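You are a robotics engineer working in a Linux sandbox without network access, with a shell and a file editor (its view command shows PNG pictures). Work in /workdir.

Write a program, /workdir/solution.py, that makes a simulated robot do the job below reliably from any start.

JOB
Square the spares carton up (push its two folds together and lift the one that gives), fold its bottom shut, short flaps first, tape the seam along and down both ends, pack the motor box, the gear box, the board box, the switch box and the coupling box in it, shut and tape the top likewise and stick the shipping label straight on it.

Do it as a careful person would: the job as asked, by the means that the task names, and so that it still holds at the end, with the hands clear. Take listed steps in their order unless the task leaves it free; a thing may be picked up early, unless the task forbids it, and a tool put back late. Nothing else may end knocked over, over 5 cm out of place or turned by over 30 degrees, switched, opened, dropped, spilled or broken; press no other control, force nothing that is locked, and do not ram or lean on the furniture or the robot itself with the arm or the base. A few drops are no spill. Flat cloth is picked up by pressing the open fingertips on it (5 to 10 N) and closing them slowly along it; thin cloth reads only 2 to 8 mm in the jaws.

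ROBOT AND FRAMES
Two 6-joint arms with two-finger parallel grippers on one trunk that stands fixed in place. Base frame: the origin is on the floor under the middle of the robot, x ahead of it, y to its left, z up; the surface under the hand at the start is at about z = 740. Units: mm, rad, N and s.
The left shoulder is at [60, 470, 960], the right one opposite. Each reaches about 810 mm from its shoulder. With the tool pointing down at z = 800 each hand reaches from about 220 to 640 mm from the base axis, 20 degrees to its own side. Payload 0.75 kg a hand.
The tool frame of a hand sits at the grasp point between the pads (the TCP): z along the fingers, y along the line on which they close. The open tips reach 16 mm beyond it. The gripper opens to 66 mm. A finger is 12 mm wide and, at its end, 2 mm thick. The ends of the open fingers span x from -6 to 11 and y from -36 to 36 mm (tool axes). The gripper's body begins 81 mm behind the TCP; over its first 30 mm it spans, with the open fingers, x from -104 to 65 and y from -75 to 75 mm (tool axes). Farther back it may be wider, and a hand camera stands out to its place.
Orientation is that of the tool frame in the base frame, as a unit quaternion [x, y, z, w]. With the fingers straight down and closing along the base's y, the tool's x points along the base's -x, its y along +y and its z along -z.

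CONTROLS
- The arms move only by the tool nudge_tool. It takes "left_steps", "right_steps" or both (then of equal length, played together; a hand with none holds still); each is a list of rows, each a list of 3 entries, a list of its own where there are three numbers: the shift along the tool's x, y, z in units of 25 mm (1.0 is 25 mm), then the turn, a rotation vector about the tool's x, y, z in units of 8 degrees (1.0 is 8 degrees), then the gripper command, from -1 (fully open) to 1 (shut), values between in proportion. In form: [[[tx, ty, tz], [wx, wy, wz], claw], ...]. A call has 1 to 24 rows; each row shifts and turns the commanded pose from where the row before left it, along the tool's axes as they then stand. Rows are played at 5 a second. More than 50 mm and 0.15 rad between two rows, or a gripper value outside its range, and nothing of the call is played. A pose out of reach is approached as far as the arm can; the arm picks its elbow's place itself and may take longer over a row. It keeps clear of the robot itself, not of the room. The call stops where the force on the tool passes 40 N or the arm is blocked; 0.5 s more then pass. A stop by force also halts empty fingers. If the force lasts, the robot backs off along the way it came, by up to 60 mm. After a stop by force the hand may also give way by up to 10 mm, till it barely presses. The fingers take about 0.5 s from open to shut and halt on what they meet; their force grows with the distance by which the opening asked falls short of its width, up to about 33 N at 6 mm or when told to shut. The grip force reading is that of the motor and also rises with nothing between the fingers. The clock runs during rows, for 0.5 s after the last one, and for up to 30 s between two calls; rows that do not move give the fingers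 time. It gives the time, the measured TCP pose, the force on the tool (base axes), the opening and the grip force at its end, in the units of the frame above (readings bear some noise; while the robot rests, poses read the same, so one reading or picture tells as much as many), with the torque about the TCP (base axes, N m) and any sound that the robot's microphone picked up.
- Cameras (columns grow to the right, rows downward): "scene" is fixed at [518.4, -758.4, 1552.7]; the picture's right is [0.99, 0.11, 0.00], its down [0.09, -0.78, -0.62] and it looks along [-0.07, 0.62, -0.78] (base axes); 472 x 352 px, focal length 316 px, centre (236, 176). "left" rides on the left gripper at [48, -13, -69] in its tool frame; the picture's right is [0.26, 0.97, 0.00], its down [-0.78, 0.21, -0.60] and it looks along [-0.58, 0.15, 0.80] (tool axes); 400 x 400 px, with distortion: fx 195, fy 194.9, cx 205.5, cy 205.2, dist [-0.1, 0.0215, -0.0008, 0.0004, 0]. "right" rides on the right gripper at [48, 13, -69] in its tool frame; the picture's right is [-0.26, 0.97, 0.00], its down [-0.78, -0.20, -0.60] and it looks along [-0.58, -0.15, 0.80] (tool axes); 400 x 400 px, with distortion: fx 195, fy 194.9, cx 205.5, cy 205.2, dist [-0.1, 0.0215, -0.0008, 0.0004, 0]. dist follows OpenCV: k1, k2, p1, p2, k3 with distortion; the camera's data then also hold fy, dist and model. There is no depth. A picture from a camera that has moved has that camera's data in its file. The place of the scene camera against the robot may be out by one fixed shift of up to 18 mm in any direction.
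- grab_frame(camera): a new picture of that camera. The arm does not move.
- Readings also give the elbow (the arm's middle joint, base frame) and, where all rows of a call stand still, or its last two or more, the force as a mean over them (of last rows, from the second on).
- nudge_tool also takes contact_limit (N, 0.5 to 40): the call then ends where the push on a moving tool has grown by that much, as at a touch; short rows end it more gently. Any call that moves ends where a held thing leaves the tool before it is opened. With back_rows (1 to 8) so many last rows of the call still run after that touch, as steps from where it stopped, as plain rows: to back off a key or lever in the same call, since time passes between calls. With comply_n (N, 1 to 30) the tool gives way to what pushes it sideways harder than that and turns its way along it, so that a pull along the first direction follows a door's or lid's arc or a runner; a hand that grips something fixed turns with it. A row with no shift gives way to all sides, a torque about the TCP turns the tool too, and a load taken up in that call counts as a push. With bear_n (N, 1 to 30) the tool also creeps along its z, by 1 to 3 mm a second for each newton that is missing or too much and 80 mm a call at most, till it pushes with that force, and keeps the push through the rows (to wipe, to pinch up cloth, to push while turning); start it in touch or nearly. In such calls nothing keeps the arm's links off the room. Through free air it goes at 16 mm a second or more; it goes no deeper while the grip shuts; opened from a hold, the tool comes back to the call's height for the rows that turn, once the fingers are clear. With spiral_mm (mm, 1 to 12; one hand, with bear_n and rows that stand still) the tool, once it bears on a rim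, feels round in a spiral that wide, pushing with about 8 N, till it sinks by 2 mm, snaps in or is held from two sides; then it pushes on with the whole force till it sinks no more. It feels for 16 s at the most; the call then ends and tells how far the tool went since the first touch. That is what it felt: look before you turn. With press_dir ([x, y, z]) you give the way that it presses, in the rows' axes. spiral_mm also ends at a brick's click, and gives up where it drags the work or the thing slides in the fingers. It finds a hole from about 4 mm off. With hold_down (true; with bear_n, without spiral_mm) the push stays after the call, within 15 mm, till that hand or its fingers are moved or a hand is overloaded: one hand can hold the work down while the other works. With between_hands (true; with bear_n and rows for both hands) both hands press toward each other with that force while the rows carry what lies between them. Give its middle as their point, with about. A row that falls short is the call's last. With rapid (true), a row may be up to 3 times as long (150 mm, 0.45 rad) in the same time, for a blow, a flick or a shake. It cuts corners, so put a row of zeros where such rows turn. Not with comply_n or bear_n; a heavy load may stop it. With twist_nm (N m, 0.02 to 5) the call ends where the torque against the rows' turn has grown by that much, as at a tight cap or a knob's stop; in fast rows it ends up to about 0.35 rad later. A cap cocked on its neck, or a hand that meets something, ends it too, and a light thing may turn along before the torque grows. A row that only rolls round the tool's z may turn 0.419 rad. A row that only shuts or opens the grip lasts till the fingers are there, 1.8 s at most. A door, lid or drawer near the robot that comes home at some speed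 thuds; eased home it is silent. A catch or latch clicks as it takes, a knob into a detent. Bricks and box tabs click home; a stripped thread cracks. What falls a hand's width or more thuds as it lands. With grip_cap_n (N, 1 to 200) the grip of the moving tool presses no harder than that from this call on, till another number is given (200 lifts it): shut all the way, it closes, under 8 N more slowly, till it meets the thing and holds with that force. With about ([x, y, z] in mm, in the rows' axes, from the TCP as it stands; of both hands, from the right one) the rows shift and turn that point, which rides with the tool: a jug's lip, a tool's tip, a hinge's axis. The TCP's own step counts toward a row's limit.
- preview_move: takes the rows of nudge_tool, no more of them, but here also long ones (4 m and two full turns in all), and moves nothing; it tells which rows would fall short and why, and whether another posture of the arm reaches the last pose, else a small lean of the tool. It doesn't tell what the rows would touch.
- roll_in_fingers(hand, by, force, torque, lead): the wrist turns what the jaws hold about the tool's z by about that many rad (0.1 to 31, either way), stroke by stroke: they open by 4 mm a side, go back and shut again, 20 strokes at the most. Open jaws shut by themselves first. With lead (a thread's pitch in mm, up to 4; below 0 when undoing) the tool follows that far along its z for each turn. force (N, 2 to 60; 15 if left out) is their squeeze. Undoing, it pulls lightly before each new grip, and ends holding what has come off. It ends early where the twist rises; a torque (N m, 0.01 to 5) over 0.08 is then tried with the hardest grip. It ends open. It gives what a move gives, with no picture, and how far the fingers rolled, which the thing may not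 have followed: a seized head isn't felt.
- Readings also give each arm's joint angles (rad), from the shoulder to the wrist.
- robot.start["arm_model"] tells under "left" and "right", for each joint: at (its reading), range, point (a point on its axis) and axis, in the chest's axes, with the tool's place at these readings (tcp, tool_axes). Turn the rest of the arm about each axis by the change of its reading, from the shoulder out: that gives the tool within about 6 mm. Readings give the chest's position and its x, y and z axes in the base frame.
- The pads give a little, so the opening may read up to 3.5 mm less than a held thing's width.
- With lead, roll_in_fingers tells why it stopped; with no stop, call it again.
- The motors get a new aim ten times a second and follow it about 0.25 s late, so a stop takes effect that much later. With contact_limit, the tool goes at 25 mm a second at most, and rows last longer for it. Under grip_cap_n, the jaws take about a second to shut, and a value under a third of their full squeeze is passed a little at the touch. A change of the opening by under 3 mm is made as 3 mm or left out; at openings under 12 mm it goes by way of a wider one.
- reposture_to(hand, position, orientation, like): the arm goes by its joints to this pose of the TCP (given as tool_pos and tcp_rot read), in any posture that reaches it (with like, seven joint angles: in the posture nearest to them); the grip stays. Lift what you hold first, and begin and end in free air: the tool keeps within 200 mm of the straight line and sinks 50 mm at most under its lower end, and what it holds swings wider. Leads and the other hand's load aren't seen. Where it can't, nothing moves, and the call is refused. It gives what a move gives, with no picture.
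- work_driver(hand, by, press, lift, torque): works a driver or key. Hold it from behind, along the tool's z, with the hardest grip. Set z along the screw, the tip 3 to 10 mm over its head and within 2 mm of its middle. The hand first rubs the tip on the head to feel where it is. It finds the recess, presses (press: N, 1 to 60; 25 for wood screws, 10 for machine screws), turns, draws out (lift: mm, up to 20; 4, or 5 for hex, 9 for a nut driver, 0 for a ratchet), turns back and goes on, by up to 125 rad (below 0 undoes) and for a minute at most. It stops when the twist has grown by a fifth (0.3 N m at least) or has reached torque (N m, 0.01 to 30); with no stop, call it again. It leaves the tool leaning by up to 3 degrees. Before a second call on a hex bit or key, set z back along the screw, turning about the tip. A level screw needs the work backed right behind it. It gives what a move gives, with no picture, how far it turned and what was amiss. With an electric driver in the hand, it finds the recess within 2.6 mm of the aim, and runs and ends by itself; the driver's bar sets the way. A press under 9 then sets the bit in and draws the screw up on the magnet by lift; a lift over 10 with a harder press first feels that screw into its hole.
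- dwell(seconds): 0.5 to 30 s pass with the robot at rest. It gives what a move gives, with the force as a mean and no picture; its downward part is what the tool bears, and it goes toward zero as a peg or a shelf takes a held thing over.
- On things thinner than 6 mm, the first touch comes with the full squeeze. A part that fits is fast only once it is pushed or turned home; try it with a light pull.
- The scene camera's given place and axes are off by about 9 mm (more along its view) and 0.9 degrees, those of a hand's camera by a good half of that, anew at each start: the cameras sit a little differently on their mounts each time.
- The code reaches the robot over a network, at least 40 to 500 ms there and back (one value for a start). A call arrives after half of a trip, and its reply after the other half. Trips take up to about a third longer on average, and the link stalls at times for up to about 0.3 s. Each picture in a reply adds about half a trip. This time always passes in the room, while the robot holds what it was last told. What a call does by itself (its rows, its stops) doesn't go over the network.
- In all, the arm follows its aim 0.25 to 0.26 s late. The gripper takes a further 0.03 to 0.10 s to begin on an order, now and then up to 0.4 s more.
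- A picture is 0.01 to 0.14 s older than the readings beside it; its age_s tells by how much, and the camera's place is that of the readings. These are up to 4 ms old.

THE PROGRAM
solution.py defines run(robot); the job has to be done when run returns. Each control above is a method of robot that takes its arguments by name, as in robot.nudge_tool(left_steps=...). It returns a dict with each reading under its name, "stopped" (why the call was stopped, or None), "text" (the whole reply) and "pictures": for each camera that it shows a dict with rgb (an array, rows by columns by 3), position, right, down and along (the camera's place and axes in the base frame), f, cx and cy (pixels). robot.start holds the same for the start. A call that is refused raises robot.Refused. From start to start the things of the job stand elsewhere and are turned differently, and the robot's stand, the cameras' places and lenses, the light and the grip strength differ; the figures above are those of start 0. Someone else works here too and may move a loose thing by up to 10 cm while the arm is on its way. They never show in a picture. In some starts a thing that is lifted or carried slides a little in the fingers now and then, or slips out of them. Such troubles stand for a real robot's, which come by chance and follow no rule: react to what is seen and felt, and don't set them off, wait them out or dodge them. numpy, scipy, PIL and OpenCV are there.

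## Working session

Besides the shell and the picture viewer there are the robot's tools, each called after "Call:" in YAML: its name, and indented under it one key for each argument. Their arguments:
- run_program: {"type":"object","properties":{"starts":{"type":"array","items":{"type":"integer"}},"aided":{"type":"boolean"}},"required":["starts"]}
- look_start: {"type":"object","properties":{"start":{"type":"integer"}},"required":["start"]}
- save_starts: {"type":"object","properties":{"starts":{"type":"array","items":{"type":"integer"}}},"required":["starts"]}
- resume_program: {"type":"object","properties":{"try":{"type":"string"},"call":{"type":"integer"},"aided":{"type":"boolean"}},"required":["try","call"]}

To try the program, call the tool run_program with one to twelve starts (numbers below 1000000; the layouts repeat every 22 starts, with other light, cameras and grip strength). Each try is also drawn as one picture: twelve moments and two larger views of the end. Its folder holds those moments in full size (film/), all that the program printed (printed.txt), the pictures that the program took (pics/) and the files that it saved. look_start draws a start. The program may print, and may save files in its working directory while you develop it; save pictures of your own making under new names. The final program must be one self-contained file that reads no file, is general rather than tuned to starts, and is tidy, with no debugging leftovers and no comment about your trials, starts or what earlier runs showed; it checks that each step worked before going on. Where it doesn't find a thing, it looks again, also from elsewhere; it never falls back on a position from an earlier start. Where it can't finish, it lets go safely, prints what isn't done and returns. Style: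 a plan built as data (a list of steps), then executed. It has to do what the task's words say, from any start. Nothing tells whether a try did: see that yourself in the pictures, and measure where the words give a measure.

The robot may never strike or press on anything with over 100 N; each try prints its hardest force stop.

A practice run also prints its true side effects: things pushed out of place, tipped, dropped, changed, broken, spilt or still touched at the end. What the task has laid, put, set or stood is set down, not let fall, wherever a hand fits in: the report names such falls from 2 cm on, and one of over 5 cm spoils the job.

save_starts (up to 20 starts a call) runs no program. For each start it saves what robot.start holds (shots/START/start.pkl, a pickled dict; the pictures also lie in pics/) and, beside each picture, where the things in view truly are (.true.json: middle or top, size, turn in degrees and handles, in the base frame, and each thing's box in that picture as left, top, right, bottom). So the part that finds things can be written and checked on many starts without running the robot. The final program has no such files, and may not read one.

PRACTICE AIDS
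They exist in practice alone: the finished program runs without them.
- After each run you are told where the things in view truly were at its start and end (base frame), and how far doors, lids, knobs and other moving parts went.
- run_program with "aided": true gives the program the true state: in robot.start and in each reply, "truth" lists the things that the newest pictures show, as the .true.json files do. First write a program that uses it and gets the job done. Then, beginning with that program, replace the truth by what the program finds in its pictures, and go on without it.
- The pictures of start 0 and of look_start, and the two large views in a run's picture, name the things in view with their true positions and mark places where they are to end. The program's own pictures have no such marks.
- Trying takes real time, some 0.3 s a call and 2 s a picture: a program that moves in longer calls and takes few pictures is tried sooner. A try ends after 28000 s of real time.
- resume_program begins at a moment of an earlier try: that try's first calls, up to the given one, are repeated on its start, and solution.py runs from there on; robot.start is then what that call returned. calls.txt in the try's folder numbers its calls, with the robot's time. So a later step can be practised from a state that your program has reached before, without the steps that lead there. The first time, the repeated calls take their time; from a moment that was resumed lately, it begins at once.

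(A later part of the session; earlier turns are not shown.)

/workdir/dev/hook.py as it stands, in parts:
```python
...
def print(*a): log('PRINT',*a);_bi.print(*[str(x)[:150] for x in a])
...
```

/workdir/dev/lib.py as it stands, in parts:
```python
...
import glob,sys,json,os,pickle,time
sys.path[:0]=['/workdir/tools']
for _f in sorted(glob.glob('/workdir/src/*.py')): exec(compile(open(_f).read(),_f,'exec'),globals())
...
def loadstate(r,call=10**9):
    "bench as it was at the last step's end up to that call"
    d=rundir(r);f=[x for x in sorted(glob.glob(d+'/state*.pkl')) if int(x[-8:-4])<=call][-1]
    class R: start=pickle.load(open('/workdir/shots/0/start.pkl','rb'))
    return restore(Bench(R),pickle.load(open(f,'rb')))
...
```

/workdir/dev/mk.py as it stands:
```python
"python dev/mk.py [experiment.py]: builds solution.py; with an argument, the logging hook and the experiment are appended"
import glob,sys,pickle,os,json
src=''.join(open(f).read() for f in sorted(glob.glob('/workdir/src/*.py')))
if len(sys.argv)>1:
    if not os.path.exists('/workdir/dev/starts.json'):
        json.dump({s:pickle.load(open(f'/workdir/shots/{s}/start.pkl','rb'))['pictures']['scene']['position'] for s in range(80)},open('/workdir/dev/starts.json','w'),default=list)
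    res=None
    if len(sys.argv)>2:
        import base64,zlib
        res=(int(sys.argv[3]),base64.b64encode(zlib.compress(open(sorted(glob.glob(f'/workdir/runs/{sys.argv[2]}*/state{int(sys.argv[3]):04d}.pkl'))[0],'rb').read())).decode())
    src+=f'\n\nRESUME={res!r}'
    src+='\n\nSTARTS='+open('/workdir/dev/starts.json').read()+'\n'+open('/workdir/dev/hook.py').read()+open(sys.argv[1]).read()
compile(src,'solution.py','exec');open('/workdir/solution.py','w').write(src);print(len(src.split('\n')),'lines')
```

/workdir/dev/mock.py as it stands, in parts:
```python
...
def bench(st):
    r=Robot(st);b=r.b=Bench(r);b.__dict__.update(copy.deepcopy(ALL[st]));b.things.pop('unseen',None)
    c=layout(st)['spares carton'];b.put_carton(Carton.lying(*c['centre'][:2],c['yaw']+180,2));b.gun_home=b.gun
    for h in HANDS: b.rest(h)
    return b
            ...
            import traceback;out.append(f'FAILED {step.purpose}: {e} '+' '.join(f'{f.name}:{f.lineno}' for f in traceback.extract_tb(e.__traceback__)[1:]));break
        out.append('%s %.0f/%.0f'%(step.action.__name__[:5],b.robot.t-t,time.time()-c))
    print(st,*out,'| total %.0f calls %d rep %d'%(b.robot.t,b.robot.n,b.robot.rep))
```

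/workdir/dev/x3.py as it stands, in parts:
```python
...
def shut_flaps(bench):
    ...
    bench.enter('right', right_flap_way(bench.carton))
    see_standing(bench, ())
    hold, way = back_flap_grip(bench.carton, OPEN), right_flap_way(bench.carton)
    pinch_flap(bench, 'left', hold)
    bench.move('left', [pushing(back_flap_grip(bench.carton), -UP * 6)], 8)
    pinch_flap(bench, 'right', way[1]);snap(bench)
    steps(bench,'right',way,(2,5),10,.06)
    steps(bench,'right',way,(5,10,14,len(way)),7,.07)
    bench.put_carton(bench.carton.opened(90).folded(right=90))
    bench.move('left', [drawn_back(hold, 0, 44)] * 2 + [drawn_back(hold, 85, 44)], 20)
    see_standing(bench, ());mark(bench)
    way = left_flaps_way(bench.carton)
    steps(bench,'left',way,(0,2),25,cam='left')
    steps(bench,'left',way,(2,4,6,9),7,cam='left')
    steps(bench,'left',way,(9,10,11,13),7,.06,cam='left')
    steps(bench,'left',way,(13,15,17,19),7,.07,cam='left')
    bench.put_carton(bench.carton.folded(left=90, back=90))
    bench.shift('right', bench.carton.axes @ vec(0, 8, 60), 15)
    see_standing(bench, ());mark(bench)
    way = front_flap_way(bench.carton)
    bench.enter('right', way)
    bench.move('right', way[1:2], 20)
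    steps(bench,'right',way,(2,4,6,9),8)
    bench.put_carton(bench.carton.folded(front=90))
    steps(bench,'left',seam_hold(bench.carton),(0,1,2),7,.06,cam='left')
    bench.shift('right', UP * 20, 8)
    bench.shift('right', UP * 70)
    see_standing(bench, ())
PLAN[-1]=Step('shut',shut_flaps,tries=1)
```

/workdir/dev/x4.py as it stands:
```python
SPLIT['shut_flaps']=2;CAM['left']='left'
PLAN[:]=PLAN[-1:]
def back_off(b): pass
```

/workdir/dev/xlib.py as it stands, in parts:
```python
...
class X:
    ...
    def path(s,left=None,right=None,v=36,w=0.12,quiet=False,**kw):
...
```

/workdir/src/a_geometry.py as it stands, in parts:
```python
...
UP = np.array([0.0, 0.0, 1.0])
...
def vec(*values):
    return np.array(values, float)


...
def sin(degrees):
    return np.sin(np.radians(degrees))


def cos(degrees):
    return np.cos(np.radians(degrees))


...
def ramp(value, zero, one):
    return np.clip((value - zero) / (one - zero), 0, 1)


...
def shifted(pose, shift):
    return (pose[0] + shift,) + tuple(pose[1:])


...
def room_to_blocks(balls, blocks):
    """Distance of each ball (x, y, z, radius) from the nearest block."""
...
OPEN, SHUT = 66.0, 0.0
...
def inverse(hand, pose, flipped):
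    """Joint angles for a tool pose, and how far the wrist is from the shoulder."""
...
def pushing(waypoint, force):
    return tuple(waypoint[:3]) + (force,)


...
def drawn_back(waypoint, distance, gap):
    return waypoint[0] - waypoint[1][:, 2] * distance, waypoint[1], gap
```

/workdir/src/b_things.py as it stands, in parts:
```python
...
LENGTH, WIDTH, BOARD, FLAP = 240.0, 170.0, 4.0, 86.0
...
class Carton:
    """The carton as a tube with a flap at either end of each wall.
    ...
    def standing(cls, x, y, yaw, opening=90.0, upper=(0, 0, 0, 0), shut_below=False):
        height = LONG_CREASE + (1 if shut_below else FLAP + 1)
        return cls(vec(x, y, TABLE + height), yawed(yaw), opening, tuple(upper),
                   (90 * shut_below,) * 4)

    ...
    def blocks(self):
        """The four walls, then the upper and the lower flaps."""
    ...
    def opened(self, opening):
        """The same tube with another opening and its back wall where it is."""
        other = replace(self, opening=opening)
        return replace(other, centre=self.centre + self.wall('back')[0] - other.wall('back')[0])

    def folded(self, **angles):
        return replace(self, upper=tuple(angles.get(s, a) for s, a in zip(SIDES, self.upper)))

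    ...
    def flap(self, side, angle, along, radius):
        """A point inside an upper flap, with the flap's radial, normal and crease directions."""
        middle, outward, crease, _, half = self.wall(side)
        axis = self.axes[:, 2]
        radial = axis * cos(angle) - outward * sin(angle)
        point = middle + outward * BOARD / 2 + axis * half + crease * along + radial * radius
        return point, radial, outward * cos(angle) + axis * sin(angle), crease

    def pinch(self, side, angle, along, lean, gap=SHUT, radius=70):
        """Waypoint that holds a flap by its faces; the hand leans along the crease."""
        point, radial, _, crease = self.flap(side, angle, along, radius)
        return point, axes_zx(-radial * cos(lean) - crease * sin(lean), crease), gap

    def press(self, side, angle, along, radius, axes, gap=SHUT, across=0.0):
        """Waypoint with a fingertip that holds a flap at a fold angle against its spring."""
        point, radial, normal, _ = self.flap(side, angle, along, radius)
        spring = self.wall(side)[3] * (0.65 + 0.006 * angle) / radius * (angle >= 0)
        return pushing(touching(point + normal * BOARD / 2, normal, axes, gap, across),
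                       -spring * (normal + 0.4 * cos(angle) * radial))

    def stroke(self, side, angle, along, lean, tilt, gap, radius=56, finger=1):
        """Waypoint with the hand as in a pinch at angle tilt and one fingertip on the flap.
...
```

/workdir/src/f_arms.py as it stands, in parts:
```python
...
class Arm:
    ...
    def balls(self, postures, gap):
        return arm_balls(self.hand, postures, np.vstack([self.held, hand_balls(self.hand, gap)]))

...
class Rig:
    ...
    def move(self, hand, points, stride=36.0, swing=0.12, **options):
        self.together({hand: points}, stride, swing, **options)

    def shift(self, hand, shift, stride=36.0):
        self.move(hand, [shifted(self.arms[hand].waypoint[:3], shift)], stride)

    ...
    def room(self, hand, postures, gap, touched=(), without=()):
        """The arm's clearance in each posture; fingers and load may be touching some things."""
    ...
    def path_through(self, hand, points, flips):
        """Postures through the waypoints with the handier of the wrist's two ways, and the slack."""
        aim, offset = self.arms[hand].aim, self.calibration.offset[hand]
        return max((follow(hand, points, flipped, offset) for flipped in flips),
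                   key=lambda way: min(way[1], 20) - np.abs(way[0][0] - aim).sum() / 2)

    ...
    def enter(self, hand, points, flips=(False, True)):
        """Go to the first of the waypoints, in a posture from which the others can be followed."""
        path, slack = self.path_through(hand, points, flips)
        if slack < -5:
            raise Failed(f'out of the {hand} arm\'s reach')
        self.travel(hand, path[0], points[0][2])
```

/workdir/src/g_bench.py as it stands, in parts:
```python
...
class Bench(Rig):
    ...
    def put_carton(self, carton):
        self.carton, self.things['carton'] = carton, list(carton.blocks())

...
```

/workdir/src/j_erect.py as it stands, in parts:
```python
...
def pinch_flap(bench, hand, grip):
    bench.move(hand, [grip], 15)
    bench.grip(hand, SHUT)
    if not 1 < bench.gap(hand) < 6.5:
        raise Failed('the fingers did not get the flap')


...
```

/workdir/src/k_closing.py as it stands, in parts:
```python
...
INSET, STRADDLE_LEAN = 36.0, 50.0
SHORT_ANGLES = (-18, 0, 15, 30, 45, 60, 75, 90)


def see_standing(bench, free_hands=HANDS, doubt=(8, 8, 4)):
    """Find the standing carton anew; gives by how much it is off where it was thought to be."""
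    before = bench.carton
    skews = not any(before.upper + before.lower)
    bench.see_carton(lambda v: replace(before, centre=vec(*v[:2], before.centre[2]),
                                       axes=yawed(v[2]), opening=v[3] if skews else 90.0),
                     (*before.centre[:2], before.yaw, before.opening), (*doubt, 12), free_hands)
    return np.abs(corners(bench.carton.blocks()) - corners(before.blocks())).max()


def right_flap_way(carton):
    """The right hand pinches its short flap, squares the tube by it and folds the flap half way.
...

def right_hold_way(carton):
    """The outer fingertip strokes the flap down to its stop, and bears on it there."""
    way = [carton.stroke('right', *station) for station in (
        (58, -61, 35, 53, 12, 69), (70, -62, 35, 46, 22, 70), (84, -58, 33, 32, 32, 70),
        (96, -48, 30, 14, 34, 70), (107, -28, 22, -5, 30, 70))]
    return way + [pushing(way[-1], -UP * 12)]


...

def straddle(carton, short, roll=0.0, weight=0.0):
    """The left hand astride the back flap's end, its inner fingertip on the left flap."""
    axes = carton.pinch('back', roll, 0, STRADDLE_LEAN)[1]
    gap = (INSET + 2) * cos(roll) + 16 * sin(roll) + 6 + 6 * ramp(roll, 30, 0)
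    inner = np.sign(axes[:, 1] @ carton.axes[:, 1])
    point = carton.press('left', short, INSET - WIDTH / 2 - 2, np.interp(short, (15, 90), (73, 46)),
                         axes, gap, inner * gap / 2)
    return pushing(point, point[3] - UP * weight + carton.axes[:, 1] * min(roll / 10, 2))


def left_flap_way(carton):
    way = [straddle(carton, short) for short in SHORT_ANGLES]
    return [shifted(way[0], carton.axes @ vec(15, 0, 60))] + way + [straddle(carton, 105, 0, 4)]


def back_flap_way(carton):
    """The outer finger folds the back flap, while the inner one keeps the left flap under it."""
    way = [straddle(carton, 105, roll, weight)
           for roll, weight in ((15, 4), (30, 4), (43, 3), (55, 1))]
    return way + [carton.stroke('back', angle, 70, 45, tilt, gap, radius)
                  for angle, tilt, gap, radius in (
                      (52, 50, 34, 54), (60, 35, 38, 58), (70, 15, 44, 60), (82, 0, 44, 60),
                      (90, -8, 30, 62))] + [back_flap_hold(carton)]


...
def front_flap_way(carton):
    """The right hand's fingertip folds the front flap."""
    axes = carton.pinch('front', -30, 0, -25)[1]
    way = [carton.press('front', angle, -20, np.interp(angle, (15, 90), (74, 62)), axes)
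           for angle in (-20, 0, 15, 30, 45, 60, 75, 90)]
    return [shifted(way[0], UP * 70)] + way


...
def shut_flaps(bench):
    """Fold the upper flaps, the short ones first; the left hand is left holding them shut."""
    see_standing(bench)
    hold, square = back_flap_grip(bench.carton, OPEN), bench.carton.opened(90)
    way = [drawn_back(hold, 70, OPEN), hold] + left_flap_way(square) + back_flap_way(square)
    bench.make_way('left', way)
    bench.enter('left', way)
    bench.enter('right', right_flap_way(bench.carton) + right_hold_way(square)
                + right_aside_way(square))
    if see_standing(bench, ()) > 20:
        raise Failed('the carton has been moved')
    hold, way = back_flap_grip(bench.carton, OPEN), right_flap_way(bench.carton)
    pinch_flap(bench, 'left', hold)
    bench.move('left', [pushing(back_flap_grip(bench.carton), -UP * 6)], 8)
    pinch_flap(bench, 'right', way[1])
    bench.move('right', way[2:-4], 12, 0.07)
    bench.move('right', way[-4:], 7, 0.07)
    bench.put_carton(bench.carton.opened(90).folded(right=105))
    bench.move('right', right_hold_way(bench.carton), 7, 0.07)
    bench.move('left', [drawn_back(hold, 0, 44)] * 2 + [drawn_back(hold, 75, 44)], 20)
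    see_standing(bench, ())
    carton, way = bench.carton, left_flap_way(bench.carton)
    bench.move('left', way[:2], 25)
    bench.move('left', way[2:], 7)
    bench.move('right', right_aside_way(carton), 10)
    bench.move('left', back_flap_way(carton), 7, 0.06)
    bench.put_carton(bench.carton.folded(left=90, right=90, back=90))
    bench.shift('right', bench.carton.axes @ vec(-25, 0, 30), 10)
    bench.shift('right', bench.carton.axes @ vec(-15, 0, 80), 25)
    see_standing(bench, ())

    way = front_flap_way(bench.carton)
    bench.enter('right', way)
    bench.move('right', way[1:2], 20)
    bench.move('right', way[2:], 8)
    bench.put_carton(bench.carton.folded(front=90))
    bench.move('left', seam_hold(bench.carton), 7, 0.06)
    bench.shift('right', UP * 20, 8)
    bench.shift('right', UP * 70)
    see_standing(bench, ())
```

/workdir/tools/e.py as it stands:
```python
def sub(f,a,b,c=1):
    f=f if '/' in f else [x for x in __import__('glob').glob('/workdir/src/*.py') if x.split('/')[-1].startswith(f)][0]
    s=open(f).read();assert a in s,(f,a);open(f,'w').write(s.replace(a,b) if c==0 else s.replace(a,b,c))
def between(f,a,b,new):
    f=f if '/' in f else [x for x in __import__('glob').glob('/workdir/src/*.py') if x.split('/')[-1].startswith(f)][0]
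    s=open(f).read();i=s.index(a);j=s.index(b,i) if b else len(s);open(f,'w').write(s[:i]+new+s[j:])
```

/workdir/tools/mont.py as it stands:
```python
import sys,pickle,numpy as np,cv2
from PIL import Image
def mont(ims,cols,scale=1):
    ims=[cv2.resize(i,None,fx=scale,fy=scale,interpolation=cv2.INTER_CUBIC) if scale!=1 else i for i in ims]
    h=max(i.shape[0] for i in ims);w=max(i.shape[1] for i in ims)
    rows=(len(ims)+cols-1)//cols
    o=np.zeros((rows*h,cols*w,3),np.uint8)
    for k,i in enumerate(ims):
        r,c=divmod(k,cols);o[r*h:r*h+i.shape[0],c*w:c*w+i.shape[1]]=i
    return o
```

```bash
cd /workdir && python - <<'E'
import sys;sys.path.insert(0,'/workdir/tools')
from e import *
between('k_closing','def right_hold_way(carton):','def straddle(','''def right_stroke_way(carton):
    """The outer fingertip strokes the flap down.

    In the open tube it creases the flap so far that it stays down, and comes out again.
    Over the contents it goes on holding the flap, from outside and clear of the back flap.
    """
    stations = [(58, -61, 35, 53, 12, 69), (70, -62, 35, 46, 22, 70), (84, -60, 35, 34, 32, 68)]
    if carton.shut_below:
        stations += [(94, -48, 30, 14, 34, 66), (96, -25, 20, -12, 28, 62),
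                     (95, -5, 12, -35, 12, 50), (95, 34, 0, -50, 12, 42)]
    else:
        stations += [(angle, -60, 35, 24, 34, radius) for angle, radius in (
            (100, 66), (120, 58), (140, 50), (152, 46), (120, 50), (90, 56))]
    return [carton.stroke('right', *station) for station in stations]


def front_flap_grip(carton, gap=SHUT):
    return carton.pinch('front', 0, -30, -20, gap)


''')
between('k_closing',"    bench.enter('right', right_flap_way(bench.carton) + right_hold_way","    if see_standing(bench, ()) > 20:","    bench.enter('right', right_flap_way(bench.carton) + right_stroke_way(square))\n")
between('k_closing',"    bench.put_carton(bench.carton.opened(90).folded(right=105))","    way = front_flap_way(bench.carton)","""    bench.put_carton(bench.carton.opened(90).folded(right=90))
    bench.move('right', right_stroke_way(bench.carton), 7, 0.07)
    if not bench.carton.shut_below:
        bench.shift('right', UP * 90, 20)
        see_standing(bench, ())
        grip = front_flap_grip(bench.carton, OPEN)
        bench.enter('right', [drawn_back(grip, 60, OPEN), grip])
        pinch_flap(bench, 'right', grip)
        bench.move('right', [pushing(front_flap_grip(bench.carton), -UP * 8)], 8)
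    bench.move('left', [drawn_back(hold, 0, 44)] * 2 + [drawn_back(hold, 75, 44)], 20)
    carton, way = bench.carton, left_flap_way(bench.carton)
    bench.move('left', way[:2], 25)
    bench.move('left', way[2:], 7)
    bench.move('left', back_flap_way(carton), 7, 0.06)
    bench.put_carton(bench.carton.folded(left=90, back=90))
    if carton.shut_below:
        bench.shift('right', bench.carton.axes @ vec(-25, 0, 30), 10)
        bench.shift('right', bench.carton.axes @ vec(-15, 0, 80), 25)
    else:
        bench.move('right', [grip] * 2 + [drawn_back(grip, 60, OPEN)], 20)
    see_standing(bench, ())

""")
sub('k_closing',"for short in SHORT_ANGLES]\n    return [shifted(way[0], carton.axes @ vec(15, 0, 60))] + way + [straddle(carton, 105, 0, 4)]","for short in SHORT_ANGLES + (100,)]\n    return [shifted(way[0], carton.axes @ vec(15, 0, 60))] + way")
sub('k_closing',"""straddle(carton, 105, roll, weight)
           for roll, weight in ((15, 4), (30, 4), (43, 3), (55, 1))]""","straddle(carton, 100, roll) for roll in (15, 30, 43, 55)]")
sub('k_closing',"roll=0.0, weight=0.0","roll=0.0")
sub('k_closing',"point[3] - UP * weight +","point[3] +")
sub('y_site',"right_hold_way","right_stroke_way")
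E
cat > /tmp/t20.py <<'E'
import sys;sys.path.insert(0,'/workdir/dev')
from lib import *
b=loadstate('066_start0',169);c=b.carton;sq=c.opened(90)
def rooms(h,W,cs):
    out=[]
    for w,cc in zip(W,cs):
        b.put_carton(cc);q,sl=b.path_through(h,[w],(False,))
        out.append('%.0f/%.0f'%(b.room(h,q,w[2],['carton'],('arm',))[0],sl))
    print(h,*out)
W=right_stroke_way(sq);rooms('right',W,[sq.folded(right=a) for a in (58,70,84,100,120,140,152,120,90)])
rooms('right',[front_flap_grip(sq)],[sq])
E
python /tmp/t20.py; python dev/mk.py dev/x4.py 066_start0 169
```

```text
right 14/155 12/150 16/128 12/101 -1/90 -5/81 -5/77 2/89 22/103
right 35/142
2247 lines
```

```bash
cd /workdir && cat > /tmp/t24.py <<'E'
import sys;sys.path.insert(0,'/workdir/dev')
from lib import *
b=loadstate('070_start0',183)
c=Carton.standing(452,-194,120)
for ang in (120,135,150):
    res=[];blocks=c.folded(right=ang).blocks()
    for al,lean,tilt,rad in itertools.product((-60,-52),(25,30,35,40),(10,17,24,32,40),(40,48,56)):
        w=c.stroke('right',ang,al,lean,tilt,20,rad)
        q,sp=inverse('right',w,False);balls=b.arms['right'].balls(q,20)
        r=room_to_blocks(balls[42:],blocks);f=room_to_blocks(balls[:42],blocks[[0,2,3,4,6,7]]);g=room_to_blocks(balls[12:42],blocks[[1,5]])
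        res.append((round(float(min(r.min(),f.min()+3,g.min()+8)),1),al,lean,tilt,rad,round(r.min()),int(r.argmin()),round(f.min()),round(g.min())))
    print(ang,sorted(res,reverse=True)[:6])
E
python /tmp/t24.py
```

```text
120 [(18.4, -52, 35, 17, 40, 19, 20, 22, 10), (17.1, -60, 40, 17, 40, 19, 16, 15, 9), (17.0, -52, 35, 10, 48, 20, 20, 22, 9), (17.0, -52, 35, 10, 40, 23, 20, 22, 9), (16.7, -52, 35, 10, 56, 17, 20, 22, 9), (16.7, -60, 35, 10, 40, 19, 20, 14, 9)]
135 [(13.2, -52, 35, 10, 40, 16, 20, 22, 5), (12.5, -60, 40, 17, 40, 12, 16, 15, 6), (12.4, -52, 35, 17, 40, 12, 20, 22, 7), (12.4, -52, 35, 10, 48, 12, 20, 22, 5), (12.2, -52, 40, 10, 40, 13, 16, 23, 4), (12.2, -60, 40, 10, 48, 12, 16, 15, 4)]
150 [(8.7, -52, 35, 10, 40, 12, 20, 22, 1), (8.3, -52, 35, 17, 40, 8, 20, 22, 3), (7.9, -60, 40, 10, 40, 12, 16, 15, 0), (7.7, -60, 40, 17, 40, 8, 16, 15, 2), (7.6, -52, 35, 10, 48, 8, 20, 22, 1), (6.8, -60, 40, 10, 48, 7, 16, 15, 0)]
```

```bash
cd /workdir && python - <<'E'
import sys;sys.path.insert(0,'/workdir/tools')
from e import *
between('k_closing',"        stations += [(angle, -60, 35, 24, 34, radius)","    return [carton.stroke('right', *station)","""        stations += [(angle, -58, 36, tilt, 34, radius) for angle, tilt, radius in (
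            (100, 20, 64), (120, 12, 56), (137, 11, 50), (150, 11, 46), (120, 11, 50), (90, 11, 56))]
""")
E
python /tmp/t20.py; python dev/mk.py dev/x4.py 066_start0 169
```

```text
right 14/155 12/150 16/128 20/89 12/67 7/59 5/56 15/67 31/82
right 35/142
2247 lines
```

Call:
resume_program:
  try: "066_start0"
  call: 169
  aided: true

```text
start 0: the program ran to its end; ended at 457 s after 92 calls; force stops 0; side effects: sc carton back bottom is still touched; picture: runs/077_start0/film.png
truly, at the start (base frame, mm): spares carton middle [420.0, -255.0, 742.0], turned -71.0 degrees; motor box middle [376.0, -40.0, 763.0], turned -94.0 degrees; spares carton inside top [378.0, -269.0, 828.0], turned -71.0 degrees; gear box middle [441.0, 102.0, 756.0], turned 21.0 degrees; board box middle [501.0, -26.0, 751.0], turned -78.0 degrees; switch box middle [379.0, 196.0, 753.0], turned 48.0 degrees; coupling box middle [593.0, -156.0, 755.0], turned 106.0 degrees; shipping label middle [557.0, 163.0, 815.0], turned -75.0 degrees; spares carton left bottom flap middle [323.0, -251.0, 749.0], turned to 0.0 degrees (shut 90.0, open 0.0); spares carton left wall middle [408.0, -221.0, 749.0], turned to 2.0 degrees (shut 90.0, open 0.0); spares carton front bottom flap middle [331.0, -286.0, 742.0], turned to 0.0 degrees (shut 90.0, open 0.0); spares carton left top flap middle [493.0, -192.0, 749.0], turned to 0.0 degrees (shut 90.0, open 0.0); spares carton front top flap middle [508.0, -223.0, 742.0], turned to 0.0 degrees (shut 90.0, open 0.0); spares carton back bottom flap middle [388.0, -446.0, 752.0], turned to 0.0 degrees (shut 90.0, open 0.0); spares carton back wall middle [476.0, -415.0, 752.0], turned to 178.0 degrees (shut 90.0, open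 0.0); label feeder middle [582.0, 169.0, 777.0], turned -75.0 degrees
truly, at the end (base frame, mm): spares carton middle [351.0, -262.0, 873.0], turned -58.0 degrees; motor box middle [370.0, -794.0, 763.0], turned 134.0 degrees; spares carton inside top [425.0, -216.0, 917.0], turned -58.0 degrees; gear box middle [479.0, -904.0, 756.0], turned -46.0 degrees; board box middle [369.0, -915.0, 751.0], turned -145.0 degrees; switch box middle [642.0, -774.0, 753.0], turned -28.0 degrees; coupling box middle [492.0, -776.0, 755.0], turned 145.0 degrees; shipping label middle [557.0, 163.0, 815.0], turned -75.0 degrees; spares carton back bottom flap middle [505.0, -166.0, 966.0], turned to -9.2 degrees (shut 90.0, open 0.0); spares carton left bottom flap middle [379.0, -143.0, 944.0], turned to 55.2 degrees (shut 90.0, open 0.0); spares carton front bottom flap middle [352.0, -262.0, 967.0], turned to 0.9 degrees (shut 90.0, open 0.0); spares carton back wall middle [499.0, -170.0, 872.0], turned to 90.3 degrees (shut 90.0, open 0.0); spares carton left wall middle [360.0, -113.0, 873.0], turned to 89.7 degrees (shut 90.0, open 0.0); spares carton right bottom flap middle [468.0, -283.0, 927.0], turned to 80.6 degrees (shut 90.0, open 0.0); spares carton back top flap middle [510.0, -163.0, 781.0], turned to -18.8 degrees (shut 90.0, open 0.0); spares carton right wall middle [490.0, -319.0, 873.0], turned to 89.7 degrees (shut 90.0, open 0.0)
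truly, parts that move: spares carton left bottom flap turns from 90 (shut) to 0 (open) degrees: 0 at the start, -8 to 102.2 on the way, 55.2 at the end; spares carton left wall turns from 90 (shut) to 0 (open) degrees: 2 at the start, 2 to 129.5 on the way, 89.7 at the end; spares carton front bottom flap turns from 90 (shut) to 0 (open) degrees: 0 at the start, 0 to 6.1 on the way, 0.9 at the end; spares carton left top flap turns from 90 (shut) to 0 (open) degrees: 0 at the start, -1.4 to 0 on the way, -1.3 at the end; spares carton front top flap turns from 90 (shut) to 0 (open) degrees: 0 at the start, 0 to 2.1 on the way, 1.7 at the end; spares carton back bottom flap turns from 90 (shut) to 0 (open) degrees: 0 at the start, -9.2 to 32.3 on the way, -9.2 at the end; spares carton back wall turns from 90 (shut) to 0 (open) degrees: 178 at the start, 50.5 to 178 on the way, 90.3 at the end; spares carton right bottom flap turns from 90 (shut) to 0 (open) degrees: -0 at the start, -0.8 to 142.7 on the way, 80.6 at the end
trouble in "fold the bottom shut": the carton does not show where or as it should be
not done: fold the bottom shut
```

```bash
cd /workdir && dev/p 077 200 | tail -n +27
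```

```text
#196 t386 shut_flaps:1934 | r lag(0,3,-2) r1 g2.5 F(0,0,-7) est(-2,-1,-5) rd12
    snap 197:  [382, -245, 876] y-58.0 t90; backW 88; leftW 92; rightB 56; rightW 92
#198 t388 shut_flaps:1936 | r lag(4,-6,-1) r1 g22.7 F(0,0,-3) est(-1,2,-2) rd13
    snap 199:  [381, -244, 876] y-58.0 t90; backT 2; backW 89; leftW 91; rightB 68; rightW 91
#200 t391 shut_flaps:1936 | r lag(2,-1,0) r0 g32.5 F(0,0,-3) est(0,0,-3) rd12
    snap 201:  [379, -245, 876] y-58.0 t90; backW 89; leftW 91; rightB 99; rightW 91
#202 t393 shut_flaps:1936 | r lag(-4,-3,-8) r2 g34.7 F(1,-2,-4) est(4,-1,-3) rd6
    snap 203:  [379, -246, 876] y-58.0 t90; backW 89; leftW 91; rightB 143; rightW 91
#204 t396 shut_flaps:1936 | r lag(-2,-6,-10) r2 g34.7 F(1,-1,-4) est(1,0,-2) rd5
    snap 205:  [379, -246, 876] y-58.0 t90; backW 89; leftW 91; rightB 131; rightW 91
#206 t398 shut_flaps:1936 | r lag(-1,-2,-9) r2 g35.0 F(0,0,-4) est(1,1,0) rd6
    snap 207:  [379, -245, 876] y-58.0 t90; backW 89; leftW 91; rightB 97; rightW 91
#208 t400 shut_flaps:1938 | r lag(0,0,-1) r0 g35.0 F(0,0,0) est(0,0,1) rd6
    snap 209:  [379, -245, 876] y-58.0 t90; backW 89; leftW 91; rightB 81; rightW 91
  #210 see [ 452.1 -194.   121.9   90. ] -> [ 453.3 -195.2  121.5   80.8] front [ 379.1 -240.7  877.5] | truth  [379, -245, 876] y-58.0 t90; backW 89; leftW 91; rightB 81; rightW 91
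#212 t408 pinch_flap:1796 shut_flaps:1942 | r lag(2,0,3) r0 g66.1 F(0,0,0) est(1,1,-2) rd5
    snap 213:  [379, -245, 876] y-58.0 t90; backW 89; frontT 2; leftW 91; rightB 81; rightW 91
#214 t410 grip:1145 pinch_flap:1797 | r lag(1,0,1) r0 g2.5 F(0,0,0) est(1,1,-1) rd5
#215 t411 shut_flaps:1943 | r lag(1,0,1) r1 g2.5 F(0,0,-8) est(1,0,-9) rd16
    snap 216:  [379, -245, 876] y-58.0 t90; backW 89; frontT 2; leftW 91; rightB 81; rightW 91
#217 t413 shut_flaps:1944 | l lag(-1,-3,-1) r0 g44.0 F(0,0,0) est(-1,2,1) rd7
    snap 218:  [378, -246, 876] y-58.0 t90; backW 89; frontT 2; leftW 91; rightB 81; rightW 91
#220 t416 shut_flaps:1944 | l lag(1,1,-3) r0 g44.0 F(0,0,0) est(-1,1,0) rd17
    snap 221:  [378, -246, 876] y-58.0 t90; backW 89; frontT 2; leftW 91; rightB 81; rightW 91
#223 t418 shut_flaps:1946 | l lag(0,2,0) r0 g49.8 F(0,0,0) est(1,-1,-1) rd4
    snap 224:  [378, -246, 876] y-58.0 t90; backW 89; frontT 2; leftW 91; rightB 81; rightW 91
#226 t422 shut_flaps:1947 | l lag(-2,1,-6) r1 g49.8 F(1,-1,-1) est(0,0,-1) rd17
    snap 227:  [379, -246, 876] y-58.0 t90; backW 92; frontT 2; leftB 9; leftW 88; rightB 81; rightW 88
#229 t425 shut_flaps:1947 | l lag(0,2,-5) r1 g49.8 F(1,-1,-2) est(1,-1,-1) rd20
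    snap 230:  [379, -246, 876] y-58.0 t90; backW 92; frontT 2; leftB 41; leftW 88; rightB 81; rightW 88
#232 t428 shut_flaps:1947 | l lag(1,0,4) r1 g49.8 F(0,0,-4) est(0,0,-5) rd10
    snap 233:  [379, -245, 876] y-58.0 t90; backW 92; leftB 67; leftW 88; rightB 81; rightW 88
#235 t430 shut_flaps:1947 | l lag(2,-4,16) r2 g49.8 F(0,0,-5) est(1,0,-8) rd20
    snap 236:  [379, -245, 876] y-58.0 t90; backW 92; leftB 76; leftW 88; rightB 81; rightW 88
#238 t434 shut_flaps:1948 | l lag(6,7,-1) r2 g47.9 F(-2,-1,-5) est(-2,-2,-5) rd11
    snap 239:  [378, -246, 876] y-58.0 t90; backB 11; backW 91; leftB 102; leftW 89; rightB 81; rightW 89
#241 t438 shut_flaps:1948 | l lag(11,7,11) r2 g39.8 F(-2,-1,-5) est(-6,2,-8) rd17
    snap 242:  [376, -247, 876] y-58.0 t90; backB 30; backW 89; frontB 2; leftB 88; leftW 91; rightB 83; rightW 91
#244 t442 shut_flaps:1948 | l lag(22,18,-6) r3 g37.2 F(-1,-1,-4) est(-6,-1,-4) rd5
    snap 245:  [374, -248, 876] y-58.0 t90; backB 32; backW 90; frontB 3; leftB 86; leftW 90; rightB 85; rightW 90
#247 t446 shut_flaps:1948 | l lag(33,23,12) r3 g45.4 F(0,0,-5) est(-2,-9,-9) rd13
    snap 248:  [374, -249, 876] y-58.0 t90; backB 28; backW 90; frontB 3; leftB 85; leftW 90; rightB 84; rightW 90
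#250 t449 shut_flaps:1948 | l lag(48,32,22) r5 g3.6 F(0,0,-13) est(-3,-11,-20) rd30
    snap 251:  [369, -251, 876] y-58.0 t90; backB -4; backT -4; backW 90; frontB 6; leftB 66; leftW 90; rightB 81; rightW 90
#253 t451 shut_flaps:1954 | r lag(-1,-1,-7) r1 g66.1 F(0,0,0) est(1,0,4) rd4
    snap 254:  [352, -262, 873] y-58.0 t90; backB -9; backT -19; backW 90; leftB 55; leftW 90; rightB 81; rightW 90
#255 t453 shut_flaps:1954 | r lag(1,-1,-1) r0 g66.1 F(0,0,0) est(0,0,0) rd5
    snap 256:  [352, -262, 873] y-58.0 t90; backB -9; backW 90; leftB 55; leftW 90; rightB 81; rightW 90
  #261 see FAILED guess [ 453.3 -195.2  121.5   90. ] | truth  [351, -262, 873] y-58.0 t90; backB -9; backT -19; backW 90; leftB 55; leftW 90; rightB 81; rightW 90
PRINT trouble in "fold the bottom shut": the carton does not show where or as it should be
   cpu 2 site [ 452.6 -194.1  119.6]
MARK 261
PRINT not done: fold the bottom shut
```

```bash
cd /workdir && python - <<'E'
import sys;sys.path.insert(0,'/workdir/tools')
from e import *
between('k_closing','def right_stroke_way(carton):','def straddle(','''def right_stroke_way(carton):
    """The outer fingertip strokes the flap down.

    In the open tube it creases the flap so far that it stays down, and comes out again.
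    Over the contents it goes on to hold the flap.
    """
    stations = [(58, -61, 35, 53, 12, 69), (70, -62, 35, 46, 22, 70), (84, -60, 35, 34, 32, 68)]
    if carton.shut_below:
        stations += [(94, -48, 30, 14, 34, 66), (96, -25, 20, -12, 28, 62), (95, -5, 12, -35, 12, 50)]
    else:
        stations += [(angle, -58, 36, tilt, 34, radius) for angle, tilt, radius in (
            (100, 20, 64), (120, 12, 56), (138, 11, 50), (110, 11, 52), (80, 11, 58))]
    return [carton.stroke('right', *station) for station in stations]


def right_flap_hold(carton):
    """The right hand's waypoints to keep its flap down from outside, clear of the back flap."""
    point = carton.stroke('right', 97, 34, 0, -50, 12, 36)
    return [shifted(point[:3], UP * 45), point, pushing(point, -UP * 10)]


def steadying_grip(carton, gap=SHUT):
    return carton.pinch('back', 0, -35, -32, gap)


''')
between('k_closing',"        see_standing(bench, ())\n        grip = front_flap_grip","    see_standing(bench, ())\n\n    way = front_flap_way","""        grip = steadying_grip(bench.carton, OPEN)
        bench.enter('right', [drawn_back(grip, 60, OPEN), grip])
        pinch_flap(bench, 'right', grip)
        bench.move('right', [pushing(steadying_grip(bench.carton), -UP * 8)], 8)
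    else:
        bench.move('right', right_flap_hold(bench.carton)[1:], 10)
    bench.move('left', [drawn_back(hold, 0, 44)] * 2 + [drawn_back(hold, 75, 44)], 20)
    carton, way = bench.carton, left_flap_way(bench.carton)
    bench.move('left', way[:2], 25)
    bench.move('left', way[2:], 7)
    bench.put_carton(bench.carton.folded(left=90))
    if not carton.shut_below:
        bench.move('right', [grip] * 2 + [drawn_back(grip, 60, OPEN)], 20)
        bench.enter('right', right_flap_hold(carton))
        bench.move('right', right_flap_hold(carton)[1:], 10)
    bench.move('left', back_flap_way(carton), 7, 0.06)
    bench.put_carton(bench.carton.folded(back=90))
    bench.shift('right', bench.carton.axes @ vec(-25, 0, 30), 10)
    bench.shift('right', bench.carton.axes @ vec(-15, 0, 80), 25)
""")
between('k_closing','def straddle(',"    return way + [carton.stroke('back', angle",'''def straddle(carton, short, roll=0.0, weight=0.0):
    """The left hand astride the back flap's end, its inner fingertip on the left flap."""
    axes = carton.pinch('back', roll, 0, STRADDLE_LEAN)[1]
    gap = (INSET + 2) * cos(roll) + 16 * sin(roll) + 6 + 6 * ramp(roll, 30, 0)
    inner = np.sign(axes[:, 1] @ carton.axes[:, 1])
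    radius = np.interp(short, (15, 75, 104), (73, 55, 36))
    point = carton.press('left', short, INSET - WIDTH / 2 - 2, radius, axes, gap, inner * gap / 2)
    return pushing(point, point[3] - UP * weight + carton.axes[:, 1] * min(roll / 10, 2))


def left_flap_way(carton):
    way = [straddle(carton, short) for short in (-18, 0, 15, 30, 45, 60, 75, 90)]
    return [shifted(way[0], carton.axes @ vec(15, 0, 60))] + way + [straddle(carton, 104, 0, 3)]


def back_flap_way(carton):
    """The outer finger folds the back flap, while the inner one keeps the left flap under it."""
    way = [straddle(carton, 104, roll, weight)
           for roll, weight in ((15, 4), (30, 4), (43, 3), (55, 1))]
''')
sub('k_closing',"\nSHORT_ANGLES = (-18, 0, 15, 30, 45, 60, 75, 90)","")
sub('k_closing',"""    skews = not any(before.upper + before.lower)
""","""    skews = not any(before.upper + before.lower)
""")
sub('k_closing',"(*doubt, 12), free_hands)","(*doubt, 12 if skews else 0.1),\n                     free_hands)")
E
cat > /tmp/t20.py <<'E'
import sys;sys.path.insert(0,'/workdir/dev')
from lib import *
b=loadstate('066_start0',169);c=b.carton;sq=c.opened(90)
def rooms(h,W,cs):
    out=[]
    for w,cc in zip(W,cs):
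        b.put_carton(cc);q,sl=b.path_through(h,[w],(False,))
        out.append('%.0f/%.0f'%(b.room(h,q,w[2],['carton'],('arm',))[0],sl))
    print(h,*out)
g=steadying_grip(sq,OPEN);rooms('right',[drawn_back(g,60,OPEN),g],[sq]*2)
rooms('right',right_flap_hold(sq),[sq.folded(right=97)]*3)
W=left_flap_way(sq);rooms('left',W,[sq.folded(right=97,left=a) for a in (0,0,0,15,30,45,60,75,90,105)])
W=back_flap_way(sq);rooms('left',W,[sq.folded(right=97,left=100,back=a) for a in (5,20,35,48,52,60,70,82,90,90)])
E
python /tmp/t20.py; python dev/mk.py dev/x4.py 066_start0 169
```

```text
right 68/-39 22/-13
right 23/78 13/89 13/89
left 114/91 100/61 84/72 71/67 52/55 35/43 20/38 12/40 18/50 23/57
left 27/55 27/65 27/66 0/66 4/31 4/25 6/25 20/28 35/30 45/30
2256 lines
```

Call:
resume_program:
  try: "066_start0"
  call: 169
  aided: true

```text
start 0: the program ran to its end; ended at 400 s after 38 calls; force stops 0; side effects: sc carton back bottom is still touched; sc carton left bottom is still touched; picture: runs/078_start0/film.png
truly, at the start (base frame, mm): spares carton middle [420.0, -255.0, 742.0], turned -71.0 degrees; motor box middle [376.0, -40.0, 763.0], turned -94.0 degrees; spares carton inside top [378.0, -269.0, 828.0], turned -71.0 degrees; gear box middle [441.0, 102.0, 756.0], turned 21.0 degrees; board box middle [501.0, -26.0, 751.0], turned -78.0 degrees; switch box middle [379.0, 196.0, 753.0], turned 48.0 degrees; coupling box middle [593.0, -156.0, 755.0], turned 106.0 degrees; shipping label middle [557.0, 163.0, 815.0], turned -75.0 degrees; spares carton left bottom flap middle [323.0, -251.0, 749.0], turned to 0.0 degrees (shut 90.0, open 0.0); spares carton left wall middle [408.0, -221.0, 749.0], turned to 2.0 degrees (shut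 90.0, open 0.0); spares carton front bottom flap middle [331.0, -286.0, 742.0], turned to 0.0 degrees (shut 90.0, open 0.0); spares carton left top flap middle [493.0, -192.0, 749.0], turned to 0.0 degrees (shut 90.0, open 0.0); spares carton front top flap middle [508.0, -223.0, 742.0], turned to 0.0 degrees (shut 90.0, open 0.0); spares carton back bottom flap middle [388.0, -446.0, 752.0], turned to 0.0 degrees (shut 90.0, open 0.0); spares carton back wall middle [476.0, -415.0, 752.0], turned to 178.0 degrees (shut 90.0, open 0.0); label feeder middle [582.0, 169.0, 777.0], turned -75.0 degrees
truly, at the end (base frame, mm): spares carton middle [373.0, -237.0, 876.0], turned -58.0 degrees; motor box middle [370.0, -794.0, 763.0], turned 134.0 degrees; spares carton inside top [447.0, -191.0, 921.0], turned -58.0 degrees; shipping label middle [557.0, 163.0, 815.0], turned -75.0 degrees; spares carton back bottom flap middle [524.0, -151.0, 970.0], turned to 0.1 degrees (shut 90.0, open 0.0); spares carton left bottom flap middle [384.0, -91.0, 966.0], turned to 0.8 degrees (shut 90.0, open 0.0); spares carton right bottom flap middle [492.0, -261.0, 932.0], turned to 78.1 degrees (shut 90.0, open 0.0); spares carton back wall middle [524.0, -151.0, 876.0], turned to 92.2 degrees (shut 90.0, open 0.0); spares carton left wall middle [384.0, -90.0, 876.0], turned to 87.8 degrees (shut 90.0, open 0.0); spares carton front bottom flap middle [373.0, -237.0, 970.0], turned to -0.0 degrees (shut 90.0, open 0.0); spares carton right wall middle [513.0, -297.0, 876.0], turned to 87.8 degrees (shut 90.0, open 0.0); spares carton back top flap middle [524.0, -151.0, 783.0], turned to -0.2 degrees (shut 90.0, open 0.0); spares carton left top flap middle [383.0, -89.0,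 787.0], turned to -1.4 degrees (shut 90.0, open 0.0); spares carton right top flap middle [513.0, -297.0, 787.0], turned to 0.0 degrees (shut 90.0, open 0.0); spares carton front top flap middle [374.0, -236.0, 783.0], turned to 2.0 degrees (shut 90.0, open 0.0); label feeder middle [582.0, 169.0, 777.0], turned -75.0 degrees
truly, parts that move: spares carton left bottom flap turns from 90 (shut) to 0 (open) degrees: 0 at the start, -7.9 to 0.8 on the way, 0.8 at the end; spares carton left wall turns from 90 (shut) to 0 (open) degrees: 2 at the start, 2 to 129.5 on the way, 87.8 at the end; spares carton front bottom flap turns from 90 (shut) to 0 (open) degrees: 0 at the start, 0 to 0 on the way, -0 at the end; spares carton left top flap turns from 90 (shut) to 0 (open) degrees: 0 at the start, -1.4 to 0 on the way, -1.4 at the end; spares carton front top flap turns from 90 (shut) to 0 (open) degrees: 0 at the start, 0 to 2 on the way, 2 at the end; spares carton back bottom flap turns from 90 (shut) to 0 (open) degrees: 0 at the start, -0.1 to 1.1 on the way, 0.1 at the end; spares carton back wall turns from 90 (shut) to 0 (open) degrees: 178 at the start, 50.4 to 178 on the way, 92.2 at the end; spares carton right bottom flap turns from 90 (shut) to 0 (open) degrees: -0 at the start, -0.8 to 144.7 on the way, 78.1 at the end
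trouble in "fold the bottom shut": out of the right arm's reach
not done: fold the bottom shut
```

```bash
cd /workdir && dev/p 078 200 | tail -n +29
```

```text
#198 t388 shut_flaps:1942 | r lag(4,-7,-1) r1 g22.7 F(0,0,-3) est(-1,2,-2) rd13
    snap 199:  [375, -236, 876] y-58.0 t90; backT 2; backW 92; leftW 88; rightB 67; rightW 88
#200 t391 shut_flaps:1942 | r lag(2,-1,1) r1 g32.5 F(0,0,-3) est(1,1,-3) rd12
    snap 201:  [373, -237, 876] y-58.0 t90; backW 92; leftW 88; rightB 99; rightW 88
#202 t394 shut_flaps:1942 | r lag(-4,-2,-7) r2 g34.7 F(1,-2,-4) est(3,-2,-3) rd6
    snap 203:  [373, -237, 876] y-58.0 t90; backW 92; leftW 88; rightB 145; rightW 88
#204 t397 shut_flaps:1942 | r lag(-2,-3,-8) r1 g35.0 F(0,0,-3) est(0,1,0) rd5
    snap 205:  [373, -237, 876] y-58.0 t90; backW 92; leftW 88; rightB 87; rightW 88
#206 t399 shut_flaps:1944 | r lag(1,1,1) r0 g35.0 F(0,0,0) est(1,0,1) rd6
    snap 207:  [373, -237, 876] y-58.0 t90; backW 92; leftW 88; rightB 78; rightW 88
PRINT trouble in "fold the bottom shut": out of the right arm's reach
   cpu 1 site [ 452.6 -194.1  119.6]
MARK 207
PRINT not done: fold the bottom shut
```

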